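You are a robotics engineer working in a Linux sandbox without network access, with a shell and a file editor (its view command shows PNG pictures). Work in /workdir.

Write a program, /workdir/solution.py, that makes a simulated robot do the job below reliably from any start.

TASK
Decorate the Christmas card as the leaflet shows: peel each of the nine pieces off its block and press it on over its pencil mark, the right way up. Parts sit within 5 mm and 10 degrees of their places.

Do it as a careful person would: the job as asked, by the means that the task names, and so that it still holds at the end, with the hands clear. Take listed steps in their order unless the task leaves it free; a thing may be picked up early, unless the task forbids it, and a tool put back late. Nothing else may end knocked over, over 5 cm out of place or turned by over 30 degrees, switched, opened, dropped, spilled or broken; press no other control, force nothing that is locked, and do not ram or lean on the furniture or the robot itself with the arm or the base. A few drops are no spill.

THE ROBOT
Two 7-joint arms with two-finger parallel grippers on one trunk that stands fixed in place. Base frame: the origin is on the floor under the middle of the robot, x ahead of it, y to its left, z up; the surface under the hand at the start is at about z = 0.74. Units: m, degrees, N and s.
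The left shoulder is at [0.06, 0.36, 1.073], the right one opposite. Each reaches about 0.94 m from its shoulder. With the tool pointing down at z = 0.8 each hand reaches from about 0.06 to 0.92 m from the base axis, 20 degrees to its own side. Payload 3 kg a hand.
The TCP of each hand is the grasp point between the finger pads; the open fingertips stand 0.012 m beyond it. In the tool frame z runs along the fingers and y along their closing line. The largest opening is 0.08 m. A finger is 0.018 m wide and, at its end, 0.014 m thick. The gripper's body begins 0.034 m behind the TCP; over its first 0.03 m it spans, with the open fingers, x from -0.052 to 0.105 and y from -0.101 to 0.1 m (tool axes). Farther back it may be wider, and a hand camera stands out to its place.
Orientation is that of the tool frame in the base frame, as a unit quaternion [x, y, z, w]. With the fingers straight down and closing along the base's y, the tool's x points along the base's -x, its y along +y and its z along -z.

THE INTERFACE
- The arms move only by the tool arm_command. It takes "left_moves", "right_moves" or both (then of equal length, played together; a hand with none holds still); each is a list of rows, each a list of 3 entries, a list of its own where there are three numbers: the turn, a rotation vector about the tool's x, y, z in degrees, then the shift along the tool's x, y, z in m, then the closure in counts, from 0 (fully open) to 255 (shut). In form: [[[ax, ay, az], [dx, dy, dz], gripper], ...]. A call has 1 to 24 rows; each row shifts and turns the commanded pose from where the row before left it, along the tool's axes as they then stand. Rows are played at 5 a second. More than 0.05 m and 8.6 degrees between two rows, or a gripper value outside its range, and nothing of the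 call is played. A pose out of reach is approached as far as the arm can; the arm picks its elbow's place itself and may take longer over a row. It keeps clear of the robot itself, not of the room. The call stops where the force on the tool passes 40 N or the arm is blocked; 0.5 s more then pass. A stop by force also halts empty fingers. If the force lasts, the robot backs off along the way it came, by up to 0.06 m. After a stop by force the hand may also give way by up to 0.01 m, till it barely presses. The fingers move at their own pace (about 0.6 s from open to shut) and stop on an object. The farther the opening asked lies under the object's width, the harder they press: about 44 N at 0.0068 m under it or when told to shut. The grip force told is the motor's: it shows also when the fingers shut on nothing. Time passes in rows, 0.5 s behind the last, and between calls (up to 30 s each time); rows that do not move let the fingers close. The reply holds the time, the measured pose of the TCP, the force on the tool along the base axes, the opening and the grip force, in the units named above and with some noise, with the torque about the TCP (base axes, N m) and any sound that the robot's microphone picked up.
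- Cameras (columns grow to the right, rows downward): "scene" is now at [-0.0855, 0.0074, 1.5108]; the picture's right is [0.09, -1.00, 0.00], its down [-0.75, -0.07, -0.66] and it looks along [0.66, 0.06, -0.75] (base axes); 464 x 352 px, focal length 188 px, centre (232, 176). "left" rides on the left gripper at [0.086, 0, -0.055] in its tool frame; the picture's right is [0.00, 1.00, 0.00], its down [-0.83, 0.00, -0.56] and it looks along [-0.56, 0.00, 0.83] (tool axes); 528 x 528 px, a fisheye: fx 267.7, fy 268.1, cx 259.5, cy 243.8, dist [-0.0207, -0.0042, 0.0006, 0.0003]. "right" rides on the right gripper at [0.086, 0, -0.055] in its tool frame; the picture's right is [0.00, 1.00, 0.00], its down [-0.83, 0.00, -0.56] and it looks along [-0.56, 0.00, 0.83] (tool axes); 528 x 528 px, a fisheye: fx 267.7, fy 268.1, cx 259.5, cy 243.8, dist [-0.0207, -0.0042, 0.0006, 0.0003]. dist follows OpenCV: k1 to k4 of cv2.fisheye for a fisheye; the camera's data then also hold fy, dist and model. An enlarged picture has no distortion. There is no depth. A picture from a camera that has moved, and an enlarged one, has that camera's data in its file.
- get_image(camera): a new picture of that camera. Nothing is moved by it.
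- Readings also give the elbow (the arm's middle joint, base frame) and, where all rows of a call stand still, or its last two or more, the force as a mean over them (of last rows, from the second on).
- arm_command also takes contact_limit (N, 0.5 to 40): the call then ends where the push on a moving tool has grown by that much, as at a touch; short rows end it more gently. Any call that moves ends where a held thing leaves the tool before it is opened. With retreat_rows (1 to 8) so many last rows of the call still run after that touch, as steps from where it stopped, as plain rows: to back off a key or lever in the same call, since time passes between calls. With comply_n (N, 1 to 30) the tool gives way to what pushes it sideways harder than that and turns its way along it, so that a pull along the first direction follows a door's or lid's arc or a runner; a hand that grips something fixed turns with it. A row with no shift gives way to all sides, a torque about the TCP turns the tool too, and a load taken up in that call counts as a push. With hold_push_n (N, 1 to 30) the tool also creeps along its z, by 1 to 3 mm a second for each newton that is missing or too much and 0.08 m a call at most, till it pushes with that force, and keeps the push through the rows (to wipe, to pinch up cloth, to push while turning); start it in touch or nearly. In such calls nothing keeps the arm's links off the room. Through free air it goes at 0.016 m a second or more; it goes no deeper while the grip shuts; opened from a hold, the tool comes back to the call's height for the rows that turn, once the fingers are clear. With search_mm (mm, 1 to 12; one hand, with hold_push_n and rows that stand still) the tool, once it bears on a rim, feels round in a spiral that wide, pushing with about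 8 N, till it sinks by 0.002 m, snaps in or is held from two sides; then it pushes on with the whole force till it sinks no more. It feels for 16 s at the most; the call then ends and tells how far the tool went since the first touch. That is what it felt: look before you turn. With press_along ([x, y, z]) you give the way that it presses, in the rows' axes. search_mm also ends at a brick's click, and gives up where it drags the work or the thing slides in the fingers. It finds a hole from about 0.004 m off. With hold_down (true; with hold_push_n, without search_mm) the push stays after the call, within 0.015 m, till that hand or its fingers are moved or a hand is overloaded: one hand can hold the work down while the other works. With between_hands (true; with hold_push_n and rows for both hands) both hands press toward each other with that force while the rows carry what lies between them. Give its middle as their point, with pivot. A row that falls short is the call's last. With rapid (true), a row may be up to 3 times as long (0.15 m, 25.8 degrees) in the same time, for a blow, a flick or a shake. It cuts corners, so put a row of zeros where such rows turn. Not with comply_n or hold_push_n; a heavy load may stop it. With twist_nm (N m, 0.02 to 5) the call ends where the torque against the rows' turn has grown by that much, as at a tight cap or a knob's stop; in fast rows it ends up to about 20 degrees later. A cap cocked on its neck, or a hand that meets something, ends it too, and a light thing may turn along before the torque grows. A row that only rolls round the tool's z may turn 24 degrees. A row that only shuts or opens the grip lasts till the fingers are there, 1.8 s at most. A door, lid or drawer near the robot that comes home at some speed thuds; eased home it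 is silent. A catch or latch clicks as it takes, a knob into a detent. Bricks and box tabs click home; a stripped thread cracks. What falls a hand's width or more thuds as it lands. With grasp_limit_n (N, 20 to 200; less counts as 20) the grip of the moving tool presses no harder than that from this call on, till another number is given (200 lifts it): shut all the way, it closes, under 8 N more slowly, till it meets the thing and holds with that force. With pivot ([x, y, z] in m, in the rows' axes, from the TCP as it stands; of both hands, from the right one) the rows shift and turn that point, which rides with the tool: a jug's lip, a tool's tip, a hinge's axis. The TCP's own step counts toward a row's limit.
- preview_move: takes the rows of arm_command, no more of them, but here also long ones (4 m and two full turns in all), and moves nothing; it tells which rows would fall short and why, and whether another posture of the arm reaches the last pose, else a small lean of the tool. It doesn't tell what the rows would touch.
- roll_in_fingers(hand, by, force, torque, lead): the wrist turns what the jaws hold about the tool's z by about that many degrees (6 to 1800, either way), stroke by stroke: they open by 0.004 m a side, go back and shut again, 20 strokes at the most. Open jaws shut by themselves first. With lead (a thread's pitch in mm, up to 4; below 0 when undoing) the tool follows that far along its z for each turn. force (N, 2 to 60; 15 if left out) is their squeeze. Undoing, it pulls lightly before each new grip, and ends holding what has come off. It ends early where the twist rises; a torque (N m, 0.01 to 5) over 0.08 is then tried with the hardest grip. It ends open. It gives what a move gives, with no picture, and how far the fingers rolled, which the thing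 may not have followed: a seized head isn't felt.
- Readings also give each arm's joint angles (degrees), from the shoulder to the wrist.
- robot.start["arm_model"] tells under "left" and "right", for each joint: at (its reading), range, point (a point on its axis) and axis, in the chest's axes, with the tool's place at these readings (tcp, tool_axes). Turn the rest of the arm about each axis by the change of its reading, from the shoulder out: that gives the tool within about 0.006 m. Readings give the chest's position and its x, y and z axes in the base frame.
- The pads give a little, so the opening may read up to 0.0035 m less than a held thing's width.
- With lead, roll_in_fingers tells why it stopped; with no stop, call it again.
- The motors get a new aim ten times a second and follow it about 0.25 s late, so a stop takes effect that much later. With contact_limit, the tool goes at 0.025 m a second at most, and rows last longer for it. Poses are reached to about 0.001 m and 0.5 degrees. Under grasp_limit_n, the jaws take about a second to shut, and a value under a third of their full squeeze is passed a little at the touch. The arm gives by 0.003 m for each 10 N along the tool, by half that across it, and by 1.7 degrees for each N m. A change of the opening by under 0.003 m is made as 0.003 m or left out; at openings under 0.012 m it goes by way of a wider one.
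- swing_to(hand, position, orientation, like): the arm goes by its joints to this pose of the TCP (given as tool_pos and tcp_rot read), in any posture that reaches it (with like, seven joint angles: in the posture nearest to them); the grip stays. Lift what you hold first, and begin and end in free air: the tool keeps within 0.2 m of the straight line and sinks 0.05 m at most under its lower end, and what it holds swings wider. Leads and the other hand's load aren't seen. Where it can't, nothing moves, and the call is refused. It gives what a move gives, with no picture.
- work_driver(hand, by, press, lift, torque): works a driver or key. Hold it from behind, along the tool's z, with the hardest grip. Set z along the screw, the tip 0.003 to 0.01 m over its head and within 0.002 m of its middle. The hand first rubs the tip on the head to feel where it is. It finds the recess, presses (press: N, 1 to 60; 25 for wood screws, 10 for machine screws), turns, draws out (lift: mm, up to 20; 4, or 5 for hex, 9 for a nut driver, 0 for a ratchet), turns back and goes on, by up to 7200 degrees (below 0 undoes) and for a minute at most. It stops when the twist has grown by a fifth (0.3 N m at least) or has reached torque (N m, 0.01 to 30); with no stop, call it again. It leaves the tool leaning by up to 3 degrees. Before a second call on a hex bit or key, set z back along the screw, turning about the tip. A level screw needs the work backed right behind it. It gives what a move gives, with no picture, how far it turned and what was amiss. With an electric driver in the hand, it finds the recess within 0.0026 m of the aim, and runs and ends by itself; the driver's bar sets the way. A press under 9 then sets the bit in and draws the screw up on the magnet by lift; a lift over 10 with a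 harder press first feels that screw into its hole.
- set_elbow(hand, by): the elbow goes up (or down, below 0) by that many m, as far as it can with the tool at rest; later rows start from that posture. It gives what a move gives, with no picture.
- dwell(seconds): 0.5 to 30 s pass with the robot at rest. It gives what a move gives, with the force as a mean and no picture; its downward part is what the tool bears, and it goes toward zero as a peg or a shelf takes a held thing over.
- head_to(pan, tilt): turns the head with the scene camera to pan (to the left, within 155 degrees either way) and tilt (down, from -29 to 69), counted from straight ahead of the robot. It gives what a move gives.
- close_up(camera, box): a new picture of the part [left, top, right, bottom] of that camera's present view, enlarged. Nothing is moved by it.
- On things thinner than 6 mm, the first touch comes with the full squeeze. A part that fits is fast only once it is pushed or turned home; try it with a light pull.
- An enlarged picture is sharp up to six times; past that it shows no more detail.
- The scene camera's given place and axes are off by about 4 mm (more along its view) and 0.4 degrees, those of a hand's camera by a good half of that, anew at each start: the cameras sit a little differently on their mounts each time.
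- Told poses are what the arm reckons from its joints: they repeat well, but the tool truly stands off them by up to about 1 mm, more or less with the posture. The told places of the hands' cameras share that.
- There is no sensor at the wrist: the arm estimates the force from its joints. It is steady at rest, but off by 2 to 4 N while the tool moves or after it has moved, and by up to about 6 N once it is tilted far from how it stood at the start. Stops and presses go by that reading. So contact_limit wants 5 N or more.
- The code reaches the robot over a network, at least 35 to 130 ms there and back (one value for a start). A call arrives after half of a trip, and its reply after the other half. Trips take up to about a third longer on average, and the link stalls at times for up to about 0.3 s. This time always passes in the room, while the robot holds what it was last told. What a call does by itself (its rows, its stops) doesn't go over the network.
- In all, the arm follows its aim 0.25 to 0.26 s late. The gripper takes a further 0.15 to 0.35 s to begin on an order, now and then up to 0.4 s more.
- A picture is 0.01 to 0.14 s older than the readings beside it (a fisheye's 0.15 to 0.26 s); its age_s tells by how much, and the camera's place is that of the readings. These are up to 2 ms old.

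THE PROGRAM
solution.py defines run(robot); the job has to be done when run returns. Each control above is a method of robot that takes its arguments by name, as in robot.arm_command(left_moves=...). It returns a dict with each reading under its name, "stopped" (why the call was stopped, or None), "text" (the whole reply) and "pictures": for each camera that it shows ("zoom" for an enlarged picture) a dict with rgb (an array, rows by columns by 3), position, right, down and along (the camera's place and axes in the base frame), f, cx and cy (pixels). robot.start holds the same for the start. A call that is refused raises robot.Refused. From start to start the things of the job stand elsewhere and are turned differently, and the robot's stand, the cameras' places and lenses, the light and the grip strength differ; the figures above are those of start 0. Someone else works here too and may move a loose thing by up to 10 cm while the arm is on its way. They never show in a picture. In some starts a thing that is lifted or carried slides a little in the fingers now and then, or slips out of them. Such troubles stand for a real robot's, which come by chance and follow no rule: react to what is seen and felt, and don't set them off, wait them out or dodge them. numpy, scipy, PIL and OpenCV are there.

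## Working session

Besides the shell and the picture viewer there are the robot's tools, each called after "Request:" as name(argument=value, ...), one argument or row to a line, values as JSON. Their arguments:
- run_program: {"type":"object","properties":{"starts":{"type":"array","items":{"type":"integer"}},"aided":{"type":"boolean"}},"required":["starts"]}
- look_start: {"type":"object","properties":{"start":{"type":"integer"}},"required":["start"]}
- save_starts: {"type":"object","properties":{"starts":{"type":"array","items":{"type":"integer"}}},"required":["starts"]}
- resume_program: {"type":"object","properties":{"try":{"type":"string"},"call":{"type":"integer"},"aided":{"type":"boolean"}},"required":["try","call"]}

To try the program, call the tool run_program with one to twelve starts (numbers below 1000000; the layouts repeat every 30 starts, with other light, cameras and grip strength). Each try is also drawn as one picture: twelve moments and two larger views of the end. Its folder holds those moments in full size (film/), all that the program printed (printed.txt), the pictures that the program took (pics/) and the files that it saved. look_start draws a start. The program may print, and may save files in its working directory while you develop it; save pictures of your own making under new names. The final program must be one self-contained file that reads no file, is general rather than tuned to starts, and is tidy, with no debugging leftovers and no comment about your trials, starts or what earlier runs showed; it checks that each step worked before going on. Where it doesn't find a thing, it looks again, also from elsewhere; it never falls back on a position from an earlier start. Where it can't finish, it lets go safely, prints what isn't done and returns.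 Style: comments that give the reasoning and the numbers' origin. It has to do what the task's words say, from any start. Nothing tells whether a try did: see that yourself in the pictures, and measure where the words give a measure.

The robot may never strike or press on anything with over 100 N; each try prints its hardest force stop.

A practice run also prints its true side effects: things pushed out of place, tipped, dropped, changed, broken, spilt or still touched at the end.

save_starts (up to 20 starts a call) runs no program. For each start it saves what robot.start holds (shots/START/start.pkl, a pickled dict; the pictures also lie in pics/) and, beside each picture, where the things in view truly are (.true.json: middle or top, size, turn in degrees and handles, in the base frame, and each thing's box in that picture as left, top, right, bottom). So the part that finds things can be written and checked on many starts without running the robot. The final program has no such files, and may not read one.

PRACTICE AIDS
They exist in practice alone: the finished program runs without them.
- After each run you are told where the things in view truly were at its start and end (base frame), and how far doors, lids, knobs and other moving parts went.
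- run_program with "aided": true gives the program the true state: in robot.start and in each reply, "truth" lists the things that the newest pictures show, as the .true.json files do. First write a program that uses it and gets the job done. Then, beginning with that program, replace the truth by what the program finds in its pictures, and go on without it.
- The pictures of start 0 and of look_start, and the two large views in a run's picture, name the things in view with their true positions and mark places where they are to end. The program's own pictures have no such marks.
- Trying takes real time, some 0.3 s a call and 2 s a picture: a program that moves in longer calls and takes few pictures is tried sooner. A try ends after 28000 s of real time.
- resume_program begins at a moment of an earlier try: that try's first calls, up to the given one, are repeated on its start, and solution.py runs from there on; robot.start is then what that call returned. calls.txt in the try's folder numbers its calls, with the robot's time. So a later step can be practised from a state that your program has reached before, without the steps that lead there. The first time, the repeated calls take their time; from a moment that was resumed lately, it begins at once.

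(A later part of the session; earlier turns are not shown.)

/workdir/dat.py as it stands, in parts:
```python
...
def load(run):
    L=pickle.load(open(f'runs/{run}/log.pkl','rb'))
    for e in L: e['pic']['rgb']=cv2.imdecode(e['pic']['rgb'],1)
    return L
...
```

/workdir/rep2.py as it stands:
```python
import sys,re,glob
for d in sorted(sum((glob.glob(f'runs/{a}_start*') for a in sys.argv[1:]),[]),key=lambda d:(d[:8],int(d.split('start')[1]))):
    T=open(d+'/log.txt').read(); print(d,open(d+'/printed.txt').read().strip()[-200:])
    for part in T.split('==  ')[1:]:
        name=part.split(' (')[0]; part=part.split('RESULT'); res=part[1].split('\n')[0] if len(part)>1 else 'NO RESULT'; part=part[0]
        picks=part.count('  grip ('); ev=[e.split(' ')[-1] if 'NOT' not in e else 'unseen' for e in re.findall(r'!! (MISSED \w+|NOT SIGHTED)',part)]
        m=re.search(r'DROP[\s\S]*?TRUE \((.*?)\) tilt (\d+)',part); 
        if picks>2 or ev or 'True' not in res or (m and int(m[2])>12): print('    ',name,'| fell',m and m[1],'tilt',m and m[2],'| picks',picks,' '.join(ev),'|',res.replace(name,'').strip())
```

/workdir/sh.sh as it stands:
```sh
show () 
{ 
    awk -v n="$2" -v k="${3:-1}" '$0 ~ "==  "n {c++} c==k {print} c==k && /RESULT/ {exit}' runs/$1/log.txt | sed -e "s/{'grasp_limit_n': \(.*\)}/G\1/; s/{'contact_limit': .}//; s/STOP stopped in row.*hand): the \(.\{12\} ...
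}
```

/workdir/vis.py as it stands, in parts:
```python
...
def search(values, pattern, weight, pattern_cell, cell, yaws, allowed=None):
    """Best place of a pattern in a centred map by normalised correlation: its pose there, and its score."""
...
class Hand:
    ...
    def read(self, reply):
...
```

```bash
cd /workdir; . ./sh.sh; python rep2.py 033; show 033_start37 "holly garland" | grep -v "60 90\|160 90" | head -70
```

```text
runs/033_start27 Not done: red jewel, gold jewel
     small pine cone | fell 21.4 61.0 -5.1 11.1 tilt 15 | picks 2  | True (0.4 -2.3 0.0 -0.1)
     red jewel | fell 44.9 -184.6 -4.1 0.1 tilt 0 | picks 2 unseen unseen unseen unseen unseen | False None
     gold jewel | fell 30.7 -109.2 -13.1 -9.0 tilt 0 | picks 9 unseen unseen pick pick | False (7.8 62.1 0.0 0.0)
runs/033_start28 Not done: fir twig
     fir twig | fell 28.3 83.6 -5.8 1.2 tilt 0 | picks 12 pick pick pick pick pick carry unseen unseen pick pick pick pick carry | False (5.5 64.3 -11.0 1.9)
     holly garland | fell -79.4 -76.0 -8.8 -0.4 tilt 7 | picks 2 unseen | True (-0.1 -0.5 -0.0 -0.1)
     ribbon bow | fell -70.9 114.4 -14.8 -6.4 tilt 14 | picks 2  | True (-0.0 2.9 -0.0 0.2)
runs/033_start34 Not done: red jewel
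     ribbon bow | fell -55.6 73.2 -4.2 -3.0 tilt 4 | picks 5 pick pick pick | True (-1.1 -1.7 0.0 -3.7)
     red jewel | fell 14.3 -104.0 -13.2 161.8 tilt 180 | picks 6 unseen unseen pick unseen unseen unseen unseen pick unseen unseen unseen unseen unseen | False None
runs/033_start35 All nine pieces are on their marks.
     greeting strip | fell -35.4 -103.1 -11.9 2.5 tilt 13 | picks 2  | True (-0.5 2.1 0.0 0.3)
runs/033_start36 All nine pieces are on their marks.
     holly garland | fell -82.3 -102.3 -7.5 0.9 tilt 9 | picks 3 carry | True (-0.2 -0.1 0.0 0.6)
     ribbon bow | fell -69.3 108.4 -7.5 -6.5 tilt 16 | picks 3  | True (0.1 -0.6 0.0 -0.7)
runs/033_start37 Not done: fir twig, holly garland, large pine cone, ribbon bow
     fir twig | fell 30.5 103.5 -11.6 2.0 tilt 24 | picks 12 pick carry pick pick pick pick pick pick pick pick pick | False (26.2 73.5 -4.4 -0.6)
     holly garland | fell -80.7 -100.4 -1.6 -1.0 tilt 2 | picks 2 carry unseen unseen | False None
     large pine cone | fell None tilt None | picks 12 unseen unseen pick pick pick pick pick pick pick pick pick pick pick pick | False (146.6 198.4 -11.0 -83.1)
     ribbon bow | fell -68.7 107.4 -10.6 -4.8 tilt 16 | picks 12 pick pick pick pick pick pick pick pick pick pick pick | False (-85.6 70.6 -11.0 57.6)
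     red jewel | fell 58.1 -73.1 -1.6 0.2 tilt 13 | picks 3 pick | True (0.4 -1.4 0.0 0.0)
runs/033_start38 Not done: red jewel
     large pine cone | fell 43.1 96.3 -14.8 -15.3 tilt 26 | picks 4 pick | True (-0.7 0.9 0.0 0.6)
     red jewel | fell 15.1 -105.2 -11.8 -179.3 tilt 180 | picks 2 unseen unseen unseen unseen unseen | False None
runs/033_start39 Not done: fir twig
     fir twig | fell 28.7 105.1 -17.3 2.1 tilt 23 | picks 12 pick carry unseen unseen pick pick carry pick pick pick pick pick pick | False (8.3 65.9 -6.5 2.7)
     large pine cone | fell 27.6 65.0 -8.3 20.9 tilt 5 | picks 7 pick pick pick pick pick | True (-1.2 2.2 0.0 0.0)
 211.4 ==  holly garland (-94.4 -184.8 -2.0 0.5) (-67.8 0.0 0.0 0.0)
 214.3    play r 12 (-94.4 -124.6 62.7 90.0)  F [0.8, 0.4, -0.3] w 80.0 0.1 G200 
 214.3   find holly garland #29 10 15 -> (-92.2 -181.5 -2.3 -0.2) 0.99 0.08s TRUE (-92.7 -181.4 -1.6 -1.0) tilt 0
 214.3  grip (0.0 0.0 0.5 90.0) at (-92.2 -181.6 -1.5 89.8) open 37.5 width 23.5 slope [-0. -0.] 0.15s
 215.9    play r 3 (-93.0 -182.7 16.6 89.6)  F [0.0, -1.2, -0.7] w 37.8 0.1 G200 
 217.3    play r 4 (-91.8 -181.2 -1.2 90.0)  F [-0.2, -1.8, 0.3] w 37.8 0.1  
 218.6    play r 1 (-92.2 -180.9 -1.1 90.1)  F [0.1, -2.6, 0.8] w 23.3 15.0 G20 
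 221.2    play r 10 (-79.4 -92.9 15.5 89.8)  F [0.5, 0.8, -1.3] w 35.9 0.1  
 221.2 !! DROP holly garland (-85.0 -127.9 -2.0 -0.2)
 222.4    play r 3 (-85.3 -67.8 63.0 89.8)  F [-0.6, -0.8, -0.4] w 79.8 0.0 G200 
 222.4   find holly garland #30 10 15 -> (-79.7 -132.7 -3.3 -0.4) 0.39 0.09s TRUE (-80.7 -100.4 -1.6 -1.0) tilt 2
 222.4  grip (0.0 0.0 1.1 90.0) at (-79.3 -99.6 -2.0 89.8) open 37.5 width 23.5 slope [-0. 10.] 0.14s
 227.9    play r 3 (-79.2 -100.3 16.3 90.0)  F [1.4, -1.5, -0.4] w 37.7 0.0 G200 
 229.3    play r 4 (-79.1 -99.6 -1.9 90.0)  F [-1.0, -2.6, 2.8] w 37.6 0.1  
 230.9    play r 1 (-79.0 -99.5 -1.9 90.0)  F [0.3, -1.6, 0.4] w 25.7 0.1 G20 
 231.7    play r 1 (-79.2 -99.8 -1.5 90.1)  F [0.4, -3.0, 1.2] w 20.7 19.0 G20 
 233.2    play r 11 (-79.6 -99.4 19.3 89.6)  F [-0.5, -0.7, -1.5] w 3.5 0.0  STOP held thing l -0.23 
 233.2 !! MISSED carry holly garland (-79.3 -99.6 -3.1 -0.2)
 234.9    play r 3 (-79.2 -39.7 63.1 90.0)  F [0.7, 0.3, 0.0] w 79.9 0.0 G200 
 234.9   find holly garland #31 10 15 -> (-75.8 -96.5 -1.3 -16.4) 0.22 0.11s TRUE (-44.6 -39.4 43.4 -21.0) tilt 90
 234.9 !! NOT SIGHTED holly garland
 241.7    play r 12 (45.9 0.2 132.1 -0.0)  F [-0.3, -1.5, -1.9] w 79.9 0.1 G200 
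 241.7 find_card right (515.4 -87.1 760.6 -0.3)
 245.1    play r 12 (-79.0 -39.5 62.5 90.4)  F [0.3, -1.5, -0.9] w 79.9 0.0 G200 
 245.1   find holly garland #33 10 15 -> (-79.7 -99.3 -1.1 -16.2) 0.23 0.12s TRUE (-49.3 -29.1 42.4 -89.7) tilt 90
 245.1 !! NOT SIGHTED holly garland
 250.1    play r 3 (-79.6 -53.6 133.5 90.3)  F [-0.3, -1.3, -1.1] w 79.9 0.0 G200 
 272.4    play r 4 (-0.3 -134.5 132.4 89.9)  F [0.2, 0.4, 0.3] w 79.9 0.0 G200 
 294.3    play r 6 (-1.1 46.9 133.7 90.4)  F [-0.2, -2.8, 0.5] w 79.9 0.1 G200 
 294.3 RESULT holly garland False None
```

```bash
cd /workdir; . ./sh.sh; show 033_start39 "large pine cone" | grep -v "60 90\|160 90\|follow" | sed -n 8,60p; show 033_start27 "red jewel" | grep -v "follow" | cut -c1-150 | head -60
```

```text
 304.1    play l 1 (65.9 188.7 -7.2 -72.8)  F [-1.1, 0.2, 0.9] w 26.4 0.1 G20 
 304.9    play l 1 (65.6 188.7 -7.3 -72.9)  F [0.3, -0.4, 0.0] w 7.2 0.0 G20 
 306.1    play l 1 (65.9 188.6 -7.2 -72.9)  F [-0.5, 0.8, -0.7] w 66.5 0.1  
 306.1 !! MISSED pick large pine cone (65.9 189.1 -6.2 17.2)
 307.9    play l 6 (48.8 131.6 63.6 -106.4)  F [-1.9, 2.3, -0.9] w 79.4 0.0 G200 
 307.9   find large pine cone #41 10 15 -> (66.0 189.7 -10.2 17.3) 1.0 0.04s TRUE (65.9 190.3 -16.3 16.9) tilt 0
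 307.9  grip (0.0 -8.0 0.5 -90.0) at (68.6 182.8 -7.0 -72.7) open 66.5 width 52.5 slope [ 2. 15.] 0.14s
 310.0    play l 6 (69.2 183.0 16.2 -72.4)  F [-1.9, -0.2, -0.1] w 66.5 0.0 G200 
 311.6    play l 5 (68.4 182.9 -7.3 -72.6)  F [-1.7, 1.4, 1.2] w 66.5 0.0  
 312.9    play l 1 (68.5 182.9 -7.4 -72.6)  F [-1.9, 1.7, 0.4] w 46.6 0.0 G20 
 313.6    play l 1 (68.8 183.3 -7.5 -72.5)  F [-1.1, 1.5, 0.7] w 26.4 0.1 G20 
 314.4    play l 1 (68.5 182.8 -7.3 -72.5)  F [-0.5, 1.1, 1.6] w 7.0 0.1 G20 
 315.7    play l 1 (68.5 182.8 -7.3 -72.5)  F [-0.5, 1.0, 1.6] w 66.5 0.1  
 315.7 !! MISSED pick large pine cone (66.2 190.5 -6.2 17.3)
 317.7    play l 7 (49.0 133.5 63.3 -106.4)  F [-0.7, 1.6, -0.3] w 79.9 0.0 G200 
 317.7   find large pine cone #42 10 15 -> (65.7 190.1 -10.3 17.3) 0.99 0.04s TRUE (65.9 190.3 -16.3 16.9) tilt 0
 317.7  grip (0.0 0.0 0.5 -90.0) at (65.9 190.9 -6.6 -72.7) open 66.5 width 52.5 slope [ 2. 15.] 0.15s
 319.8    play l 6 (66.2 190.3 16.0 -72.8)  F [-1.4, 1.0, 0.2] w 66.0 0.1 G200 
 321.4    play l 5 (65.4 191.0 -6.2 -72.4)  F [-0.9, 0.0, 1.1] w 66.0 0.1  
 322.7    play l 1 (65.5 190.9 -6.2 -72.4)  F [-0.8, -0.1, 1.0] w 41.3 0.1 G20 
 323.5    play l 1 (65.5 190.9 -6.2 -72.4)  F [-0.8, -0.1, 0.9] w 21.1 0.1 G20 
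 324.3    play l 1 (65.5 190.8 -6.1 -72.4)  F [-0.8, -0.1, 1.0] w 0.0 4.0 G20 
 325.6    play l 1 (65.2 191.2 -6.2 -72.3)  F [-0.1, -0.4, 0.5] w 66.0 0.1  
 325.6 !! MISSED pick large pine cone (65.9 190.9 -6.2 17.3)
 327.6    play l 7 (49.1 133.2 62.2 -106.5)  F [-1.3, 1.4, 1.1] w 79.9 0.0 G200 
 327.6   find large pine cone #43 10 15 -> (64.9 190.0 -10.1 17.3) 1.0 0.04s TRUE (65.9 190.3 -16.3 16.9) tilt 0
 327.6  grip (-0.0 8.0 0.5 -90.0) at (62.7 198.5 -6.2 -72.7) open 66.5 width 52.5 slope [ 2. 15.] 0.15s
 329.6    play l 6 (63.3 198.9 16.5 -72.6)  F [-0.9, 1.2, 0.5] w 66.0 0.0 G200 
 331.2    play l 5 (61.4 197.5 -6.8 -72.6)  F [0.5, 1.1, 0.8] w 66.0 0.0  
 332.5    play l 1 (61.8 198.7 -6.8 -72.6)  F [0.9, 0.9, 1.1] w 41.3 0.0 G20 
 333.3    play l 1 (61.6 198.2 -6.8 -72.6)  F [1.2, 0.9, 1.0] w 21.1 0.1 G20 
 334.1    play l 1 (62.2 198.0 -6.6 -72.6)  F [0.5, 1.6, 0.6] w 0.0 4.3 G20 
 335.4    play l 1 (62.1 198.1 -6.8 -72.6)  F [-0.2, 2.0, 0.6] w 66.5 0.0  
 335.4 !! MISSED pick large pine cone (65.1 190.8 -6.1 17.3)
 337.4    play l 7 (48.3 133.4 62.9 -106.3)  F [-1.1, 1.5, -0.6] w 79.4 0.0 G200 
 337.4   find large pine cone #44 10 15 -> (65.8 190.2 -10.2 17.3) 1.0 0.05s TRUE (65.9 190.3 -16.3 16.9) tilt 0
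 337.4  grip (0.0 -8.0 0.5 -90.0) at (68.4 183.4 -6.9 -72.7) open 66.5 width 52.5 slope [ 2. 16.] 0.16s
 339.5    play l 6 (68.1 182.9 16.0 -72.5)  F [-0.2, -1.2, 0.5] w 66.5 0.0 G200 
 341.1    play l 5 (68.6 183.9 -6.2 -72.8)  F [-1.0, -0.3, 0.5] w 66.5 0.0  
 342.4    play l 1 (68.6 183.9 -6.1 -72.8)  F [-1.0, -0.2, 0.7] w 46.6 0.1 G20 
 343.2    play l 1 (68.6 183.9 -6.1 -72.8)  F [-1.1, -0.3, 0.6] w 26.4 0.0 G20 
 343.9    play l 1 (68.6 183.9 -6.1 -72.8)  F [-1.0, -0.3, 0.5] w 7.0 0.0 G20 
 345.2    play l 1 (68.8 184.0 -7.1 -72.9)  F [0.0, -1.4, 0.2] w 66.5 0.1  
 345.2 !! MISSED pick large pine cone (66.0 191.0 -6.1 17.3)
 347.0    play l 6 (49.3 132.5 64.1 -106.1)  F [-1.2, 0.8, -1.3] w 79.9 0.0 G200 
 347.0   find large pine cone #45 10 15 -> (65.7 189.9 -10.3 17.4) 0.99 0.05s TRUE (65.9 190.3 -16.3 16.9) tilt 0
 347.0  grip (-3.8 -7.0 0.5 -120.0) at (64.3 182.9 -8.3 -102.6) open 63.9 width 49.9 slope [ 2. 15.] 0.17s
 348.5    play l 3 (64.3 184.0 15.2 -102.7)  F [-0.7, 1.1, 0.4] w 64.1 0.0 G200 
 350.1    play l 5 (63.8 182.7 -8.1 -102.7)  F [-1.8, 1.5, 0.6] w 64.1 0.0  
 351.6    play l 1 (64.1 181.8 -7.9 -102.8)  F [-0.8, -1.6, 0.9] w 45.6 17.8 G20 
 354.5    play l 12 (26.8 59.9 15.5 -113.4)  F [1.3, 2.2, 0.3] w 57.6 0.0  
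 354.5 !! DROP large pine cone (36.6 93.3 -6.2 17.4)
 355.8    play l 3 (19.4 35.8 63.1 -106.1)  F [0.2, 3.3, -1.6] w 79.7 0.1 G200 
 243.3 ==  red jewel (46.6 -229.3 -2.0 0.0) (61.9 -41.7 0.0 0.0)
 246.5    play r 12 (47.9 -169.2 62.5 89.7)  F [-0.9, 0.8, -0.6] w 79.9 0.0 G200 
 246.5   find red jewel #45 10 15 -> (46.4 -229.0 -2.0 0.0) 0.99 0.01s TRUE (44.9 -229.6 -4.1 0.1) tilt 0
 246.5  grip (0.0 0.0 0.0 90.0) at (46.4 -229.0 -2.0 90.0) open 25.0 width 11.0 slope [-0. -0.] 0.09s
 248.0    play r 3 (46.5 -230.4 15.4 90.2)  F [0.0, 0.7, 0.1] w 24.7 0.1 G200 
 249.4    play r 4 (45.5 -227.8 -1.9 89.7)  F [0.3, 0.6, -0.1] w 24.7 0.0  
 250.7    play r 1 (45.8 -227.9 -1.5 89.7)  F [0.2, -0.5, 0.2] w 11.0 7.7 G20 
 251.6    play r 1 (45.6 -227.9 -1.6 89.7)  F [-1.2, -0.3, -0.7] w 10.6 18.2 G20 
 254.2    play r 10 (54.5 -129.0 15.9 89.7)  F [-1.1, 0.1, -0.7] w 22.6 0.0  
 254.2 !! DROP red jewel (51.2 -163.5 -2.0 0.0)
 255.4    play r 3 (50.9 -103.3 63.4 90.4)  F [0.0, 0.2, -0.5] w 79.7 0.1 G200 
 255.4   find red jewel #46 10 15 -> (45.2 -158.5 -2.0 0.0) 0.5 0.01s TRUE (44.9 -184.6 -4.1 0.1) tilt 0
 255.4   find red jewel #46 60 90 -> (69.1 -110.2 -2.0 0.0) 0.84 0.02s TRUE (67.8 -108.6 -13.1 -32.9) tilt 180
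 255.4   find red jewel #46 60 90 -> (69.7 -107.7 -6.5 0.0) 0.86 0.02s TRUE (67.8 -108.6 -13.1 -32.9) tilt 180
 255.4   find red jewel #46 60 90 -> (70.5 -105.1 -11.0 0.0) 0.88 0.02s TRUE (67.8 -108.6 -13.1 -32.9) tilt 180
 255.4  grip (0.0 0.0 0.0 90.0) at (70.5 -105.1 -11.0 90.0) open 25.0 width 11.0 slope [-0. -0.] 0.09s
 257.4    play r 3 (70.3 -105.5 15.7 89.9)  F [-0.3, 0.3, -1.9] w 25.0 0.1 G200 
 259.2    play r 6 (70.9 -104.2 -11.0 89.9)  F [-0.7, 1.7, -0.2] w 25.0 0.0  
 260.5    play r 1 (70.8 -104.6 -10.9 89.9)  F [-1.1, 1.6, -0.3] w 11.0 19.6 G20 
 263.1    play r 9 (61.8 -42.2 16.1 89.9)  F [-0.5, 0.8, -0.1] w 10.8 18.8  
 263.1  true_grip (0.0 0.0 0.0 0.0)
 265.8    play r 7 (61.8 -41.6 -0.1 90.0)  F [-1.0, 0.7, -0.4] w 14.6 0.1  
 267.7    play r 4 (61.3 18.6 62.6 90.4)  F [-0.5, 1.0, 0.2] w 79.7 0.1 G200 
 267.7   find red jewel #48 10 15 -> (56.9 -33.7 0.0 0.0) 0.5 0.01s TRUE (96.3 17.1 60.9 -44.9) tilt 179
 267.7   find red jewel #48 60 90 -> (83.5 -57.6 -2.0 0.0) 0.38 0.02s TRUE (96.3 17.1 60.9 -44.9) tilt 179
 267.7   find red jewel #48 60 90 -> (84.4 -57.6 -6.5 0.0) 0.39 0.02s TRUE (96.3 17.1 60.9 -44.9) tilt 179
 267.7   find red jewel #48 60 90 -> (85.3 -57.5 -11.0 0.0) 0.39 0.02s TRUE (96.3 17.1 60.9 -44.9) tilt 179
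 267.7 !! NOT SIGHTED red jewel
 270.9    play r 12 (45.7 0.1 133.3 0.1)  F [-1.6, 0.9, -0.8] w 79.7 0.1 G200 
 270.9 find_card right (611.3 -40.0 763.1 0.1)
 274.4    play r 12 (62.2 18.1 63.0 89.8)  F [-0.6, 0.4, 0.5] w 79.7 0.0 G200 
 274.4   find red jewel #50 10 15 -> (69.9 -38.7 0.0 0.0) 0.5 0.01s TRUE (95.4 16.9 59.9 -44.8) tilt 174
 274.4   find red jewel #50 60 90 -> (83.6 -57.9 -2.0 0.0) 0.37 0.02s TRUE (95.4 16.9 59.9 -44.8) tilt 174
 274.4   find red jewel #50 60 90 -> (84.4 -57.7 -6.5 0.0) 0.38 0.02s TRUE (95.4 16.9 59.9 -44.8) tilt 174
 274.4   find red jewel #50 60 90 -> (85.2 -57.7 -11.0 0.0) 0.38 0.02s TRUE (95.4 16.9 59.9 -44.8) tilt 174
 274.4 !! NOT SIGHTED red jewel
 275.9    play r 3 (61.5 4.7 132.6 90.1)  F [-0.3, 1.4, 0.5] w 79.7 0.0 G200 
 275.9   find red jewel #51 160 90 -> (-31.7 56.4 -2.0 0.0) 0.55 0.08s TRUE (95.4 3.9 128.9 -44.8) tilt 173
 275.9   find red jewel #51 160 90 -> (-36.2 24.3 -6.5 0.0) 0.74 0.08s TRUE (95.4 3.9 128.9 -44.8) tilt 173
 275.9   find red jewel #51 160 90 -> (-78.2 -30.2 -11.0 0.0) 0.71 0.08s TRUE (95.4 3.9 128.9 -44.8) tilt 173
 277.9    play r 5 (-36.6 84.5 63.2 90.1)  F [-0.2, 0.3, -0.3] w 79.7 0.1 G200 
 277.9   find red jewel #52 10 15 -> (-31.9 22.1 -6.5 0.0) 0.68 0.01s TRUE (-1.5 84.0 59.9 -45.0) tilt 173
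 277.9   find red jewel #52 60 90 -> (-28.2 55.4 -2.0 0.0) 0.58 0.02s TRUE (-1.5 84.0 59.9 -45.0) tilt 173
 277.9   find red jewel #52 60 90 -> (-28.5 54.3 -6.5 0.0) 0.66 0.02s TRUE (-1.5 84.0 59.9 -45.0) tilt 173
 277.9   find red jewel #52 60 90 -> (-28.1 56.4 -11.0 0.0) 0.63 0.02s TRUE (-1.5 84.0 59.9 -45.0) tilt 173
 277.9 !! NOT SIGHTED red jewel
 280.2    play r 7 (0.3 -134.4 132.3 90.0)  F [0.6, 1.0, -0.2] w 79.7 0.1 G200 
 280.2   find red jewel #53 160 90 -> (84.9 -57.8 -2.0 0.0) 0.45 0.09s TRUE (34.5 -135.0 128.9 -45.0) tilt 170
 280.2   find red jewel #53 160 90 -> (86.8 -54.3 -6.5 0.0) 0.45 0.09s TRUE (34.5 -135.0 128.9 -45.0) tilt 170
 280.2   find red jewel #53 160 90 -> (88.8 -50.5 -11.0 0.0) 0.45 0.09s TRUE (34.5 -135.0 128.9 -45.0) tilt 170
 282.4    play r 5 (86.3 6.3 63.6 90.0)  F [-0.7, 0.4, -0.7] w 79.7 0.0 G200 
 282.4   find red jewel #54 10 15 -> (83.9 -57.0 -6.5 0.0) 0.51 0.01s TRUE (120.5 6.0 59.9 -46.0) tilt 168
 282.4   find red jewel #54 60 90 -> (83.9 -57.3 -2.0 0.0) 0.5 0.02s TRUE (120.5 6.0 59.9 -46.0) tilt 168
 282.4   find red jewel #54 60 90 -> (83.9 -57.0 -6.5 0.0) 0.51 0.02s TRUE (120.5 6.0 59.9 -46.0) tilt 168
 282.4   find red jewel #54 60 90 -> (83.9 -56.3 -11.0 0.0) 0.5 0.02s TRUE (120.5 6.0 59.9 -46.0) tilt 168
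 282.4 !! NOT SIGHTED red jewel
 284.1    play r 4 (-0.1 46.2 132.5 90.4)  F [0.1, 1.3, -0.2] w 79.7 0.0 G200 
 284.1   find red jewel #55 160 90 -> (-30.1 52.2 -2.0 0.0) 0.68 0.09s TRUE (34.5 46.0 128.9 -45.0) tilt 167
 284.1   find red jewel #55 160 90 -> (-30.7 54.5 -6.5 0.0) 0.66 0.09s TRUE (34.5 46.0 128.9 -45.0) tilt 167
 284.1   find red jewel #55 160 90 -> (-31.5 56.5 -11.0 0.0) 0.65 0.09s TRUE (34.5 46.0 128.9 -45.0) tilt 167
```

```bash
cd /workdir; cat > t11.py <<'EOF'
import re,glob,pickle,numpy as np
from vis import *
# vision z vs truth for sightings of prints after falls
rows=[]
for d in sorted(glob.glob('runs/03[13]_start*')):
    T=open(d+'/log.txt').read().split('\n'); L=pickle.load(open(d+'/log.pkl','rb'))
    best=None
    for l in T:
        m=re.search(r'find (.*) #(\d+) (\d+) \d+ -> \((.*?)\) (\S+) ',l)
        if m:
            c=(float(m[5]),m[1],int(m[2]),np.array(m[4].split(),float))
            if best is None or best[2]!=c[2] or c[0]>best[0]: best=c
        m=re.search(r' grip .* at \((.*?)\).*slope \[(.*?)\]',l)
        if m and best and best[1] not in('red jewel','gold jewel','ribbon bow') and L[best[2]]['truth']:
            tr=L[best[2]]['truth']; t=[t for t in tr if t['name'].endswith(best[1])]
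            if not t: continue
            t=t[0]
            cz=[float(x[1].split()[2]) for x in [re.search(r'CALIB \w+ \((.*?)\)',q) for q in T] if x][0]
            rows.append((d[5:],best[1],best[3],t['centre'][2]*1e3-1.75-cz,t['tilt'],np.hypot(*np.array(m[2].split(),float)),best[0]))
np.set_printoptions(precision=1,suppress=True)
e=[]
for r in rows:
    e.append(r[2][2]-r[3])
    if abs(r[3]+2)>1.2 or r[4]>3 or r[5]>3: print(r[0],r[1][:9],r[2],'true z %.1f tilt %d | seat tilt %.0f | dz %.1f'%(r[3],r[4],r[5],r[2][2]-r[3]),r[6])
print(np.mean(e),np.std(e),len(e))
EOF
python t11.py | awk 'NR%1==0' | cut -c1-130 | awk '{k=$1$2$3; if(c[k]++<3) print}' | tail -70
```

```text
033_start27 fir twig [ 29.1 214.7  -1.9   0.1] true z -3.9 tilt 0 | seat tilt 0 | dz 2.0 0.99
033_start27 holly gar [ -93.5 -185.2   -2.3    0.3] true z -3.9 tilt 0 | seat tilt 0 | dz 1.6 0.99
033_start27 holly gar [ -84.7 -128.5   -2.6    0.5] true z -3.9 tilt 0 | seat tilt 0 | dz 1.3 0.97
033_start27 large pin [ 58.8 145.5  -2.  -19.7] true z -3.9 tilt 0 | seat tilt 0 | dz 1.9 1.0
033_start27 large pin [12.6 10.3  1.4 -2. ] true z 0.1 tilt 6 | seat tilt 6 | dz 1.3 0.99
033_start27 small pin [-30.8 145.   -2.2  24.7] true z -3.9 tilt 0 | seat tilt 0 | dz 1.7 1.0
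033_start27 small pin [21.  60.6 -0.1 11.2] true z -0.9 tilt 15 | seat tilt 14 | dz 0.8 0.99
033_start27 greeting  [ -28.3 -184.7   -2.     6. ] true z -3.9 tilt 0 | seat tilt 0 | dz 1.9 0.99
033_start27 greeting  [-33.7 -82.3  -1.5   2.1] true z -2.9 tilt 4 | seat tilt 4 | dz 1.4 0.98
033_start28 fir twig [ 29.3 215.9  -2.3   0.1] true z -5.5 tilt 0 | seat tilt 0 | dz 3.2 0.99
033_start28 fir twig [29.3 84.9 -2.5  0.9] true z -5.5 tilt 0 | seat tilt 0 | dz 3.0 0.98
033_start28 fir twig [ 25.4 106.4  -6.5   7.1] true z -9.5 tilt 21 | seat tilt 22 | dz 3.0 0.98
033_start28 holly gar [ -94.6 -185.5   -2.     0.2] true z -5.5 tilt 0 | seat tilt 0 | dz 3.5 0.99
033_start28 holly gar [-79.6 -76.9  -0.7   0.2] true z -3.5 tilt 7 | seat tilt 7 | dz 2.8 0.98
033_start28 large pin [ 63.3 153.5  -1.7 -28.1] true z -5.5 tilt 0 | seat tilt 0 | dz 3.8 1.0
033_start28 large pin [ 37.2  82.4  -1.1 -15. ] true z -4.5 tilt 4 | seat tilt 4 | dz 3.4 1.0
033_start28 small pin [-29.6 146.   -2.2  24.7] true z -5.5 tilt 0 | seat tilt 0 | dz 3.3 1.0
033_start28 small pin [17.7 68.5 -1.  12.1] true z -4.5 tilt 7 | seat tilt 6 | dz 3.5 0.99
033_start28 greeting  [ -30.5 -185.9   -2.     5.8] true z -5.5 tilt 0 | seat tilt 0 | dz 3.5 0.99
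033_start28 greeting  [-35.3 -82.   -1.4   2.3] true z -4.5 tilt 4 | seat tilt 4 | dz 3.1 0.98
033_start34 fir twig [ 28.1 216.1  -1.1  -0. ] true z -4.0 tilt 0 | seat tilt 0 | dz 2.9 0.99
033_start34 holly gar [ -95.  -187.1   -2.     0.2] true z -4.0 tilt 0 | seat tilt 0 | dz 2.0 0.99
033_start34 holly gar [ -86.6 -125.5   -2.3    0.1] true z -4.0 tilt 0 | seat tilt 0 | dz 1.7 0.98
033_start34 large pin [ 61.8 145.4  -1.7 -21.4] true z -4.0 tilt 0 | seat tilt 0 | dz 2.3 1.0
033_start34 large pin [ 42.4  90.4  -2.  -13.4] true z -4.0 tilt 0 | seat tilt 0 | dz 2.0 1.0
033_start34 small pin [-32.  145.7  -2.2  24.7] true z -4.0 tilt 0 | seat tilt 0 | dz 1.8 1.0
033_start34 small pin [ 3.9 87.1 -2.9 15.5] true z -4.0 tilt 0 | seat tilt 0 | dz 1.1 1.0
033_start34 greeting  [ -30.5 -186.1   -2.1    6.7] true z -4.0 tilt 0 | seat tilt 0 | dz 1.9 0.99
033_start34 greeting  [ -33.3 -140.1   -5.6    4.5] true z -8.0 tilt 10 | seat tilt 11 | dz 2.4 0.97
033_start35 fir twig [ 31.8 140.4   0.9   0.5] true z 0.4 tilt 0 | seat tilt 0 | dz 0.5 0.99
033_start35 greeting  [ -35.3 -103.7   -3.8    2.6] true z -4.6 tilt 13 | seat tilt 13 | dz 0.8 0.98
033_start36 fir twig [ 29.6 214.7  -2.    0. ] true z 1.8 tilt 0 | seat tilt 0 | dz -3.8 0.99
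033_start36 fir twig [30.  71.6 -0.5  1.8] true z 3.8 tilt 6 | seat tilt 6 | dz -4.2 0.98
033_start36 holly gar [ -95.4 -186.1   -1.9    0. ] true z 1.8 tilt 0 | seat tilt 0 | dz -3.6 0.99
033_start36 holly gar [ -82.1 -103.5   -3.1    0.7] true z 0.8 tilt 9 | seat tilt 2 | dz -3.9 0.98
033_start36 holly gar [ -77.8 -114.4   -4.9    2. ] true z -1.2 tilt 8 | seat tilt 8 | dz -3.7 0.99
033_start36 large pin [ 60.8 146.7  -2.2 -20.1] true z 1.8 tilt 0 | seat tilt 0 | dz -4.0 1.0
033_start36 large pin [ 37.3  81.2  -1.5 -11.9] true z 2.8 tilt 4 | seat tilt 4 | dz -4.2 1.0
033_start36 small pin [-31.  145.   -1.8  25.6] true z 1.8 tilt 0 | seat tilt 0 | dz -3.5 1.0
033_start36 small pin [64.1 -6.   0.4 -0.4] true z 3.8 tilt 0 | seat tilt 0 | dz -3.4 0.99
033_start36 greeting  [ -29.8 -186.2   -2.1    6.7] true z 1.8 tilt 0 | seat tilt 0 | dz -3.9 0.99
033_start36 greeting  [-35.6 -87.8  -1.8   3.6] true z 1.8 tilt 4 | seat tilt 4 | dz -3.5 0.98
033_start37 fir twig [ 30.1 104.2  -5.7   1.8] true z -5.4 tilt 24 | seat tilt 23 | dz -0.3 0.98
033_start37 fir twig [ 31.8 113.5 -10.9   1.1] true z -10.4 tilt 0 | seat tilt 0 | dz -0.5 0.98
033_start37 fir twig [ 57.  113.1 -10.5  -0.6] true z -10.4 tilt 0 | seat tilt 30 | dz -0.1 0.98
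033_start37 holly gar [ -79.4 -100.3   -1.3   -0.2] true z -0.4 tilt 2 | seat tilt 10 | dz -0.9 0.98
033_start37 large pin [154.8 192.1 -21.4 -83.2] true z -20.4 tilt 0 | seat tilt 0 | dz -1.0 1.0
033_start37 large pin [155.  192.8 -19.5 -83.2] true z -20.4 tilt 0 | seat tilt 0 | dz 0.9 0.99
033_start37 large pin [154.9 192.4 -19.3 -83.1] true z -20.4 tilt 0 | seat tilt 0 | dz 1.1 0.99
033_start37 small pin [35.6 39.1 -0.2  7. ] true z 0.6 tilt 0 | seat tilt 0 | dz -0.8 0.99
033_start38 fir twig [31.2 70.2 -0.5  2.4] true z -0.5 tilt 6 | seat tilt 6 | dz 0.0 0.98
033_start38 holly gar [ -83.3 -101.8   -0.8    0.5] true z -0.5 tilt 2 | seat tilt 2 | dz -0.3 0.98
033_start38 large pin [ 44.7  97.6  -3.1 -14.4] true z -3.5 tilt 26 | seat tilt 23 | dz 0.4 1.0
033_start38 large pin [ 45.6 130.6  -4.6 -69.4] true z -4.5 tilt 20 | seat tilt 22 | dz -0.1 1.0
033_start38 large pin [  1.8   3.8  -0.4 -30.4] true z -0.5 tilt 0 | seat tilt 0 | dz 0.1 0.99
033_start38 greeting  [ -33.6 -137.4   -6.2    5. ] true z -6.5 tilt 10 | seat tilt 11 | dz 0.3 0.97
033_start38 fir twig [33.7 45.3  0.2  1.8] true z -0.5 tilt 0 | seat tilt 0 | dz 0.7 0.97
033_start39 fir twig [ 29.5 215.8  -1.8   0. ] true z -7.0 tilt 0 | seat tilt 0 | dz 5.2 0.99
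033_start39 fir twig [ 29.1 105.6  -5.7   1.4] true z -11.0 tilt 23 | seat tilt 21 | dz 5.3 0.98
033_start39 fir twig [ 31.3 112.7 -10.7   2.9] true z -16.0 tilt 0 | seat tilt 0 | dz 5.3 0.98
033_start39 holly gar [ -94.3 -193.8   -2.2   -0.1] true z -7.0 tilt 0 | seat tilt 0 | dz 4.8 0.99
033_start39 holly gar [ -86.3 -143.    -1.9   -0. ] true z -7.0 tilt 0 | seat tilt 17 | dz 5.1 0.98
033_start39 large pin [ 65.9 189.6 -10.6  17.2] true z -16.0 tilt 0 | seat tilt 15 | dz 5.4 1.0
033_start39 large pin [ 66.  189.7 -10.2  17.3] true z -16.0 tilt 0 | seat tilt 15 | dz 5.8 1.0
033_start39 large pin [ 65.7 190.1 -10.3  17.3] true z -16.0 tilt 0 | seat tilt 15 | dz 5.7 0.99
033_start39 small pin [-31.6 149.2  -2.2  23.5] true z -7.0 tilt 0 | seat tilt 0 | dz 4.8 1.0
033_start39 small pin [ 8.2 78.  -1.5 15.1] true z -6.0 tilt 4 | seat tilt 0 | dz 4.5 0.99
033_start39 greeting  [ -29.2 -187.6   -2.     6.2] true z -7.0 tilt 0 | seat tilt 0 | dz 5.0 0.99
033_start39 greeting  [-37.8   1.5  -0.5  -0.6] true z -5.0 tilt 0 | seat tilt 0 | dz 4.5 0.97
1.6202222222222222 2.349080660730331 225
```

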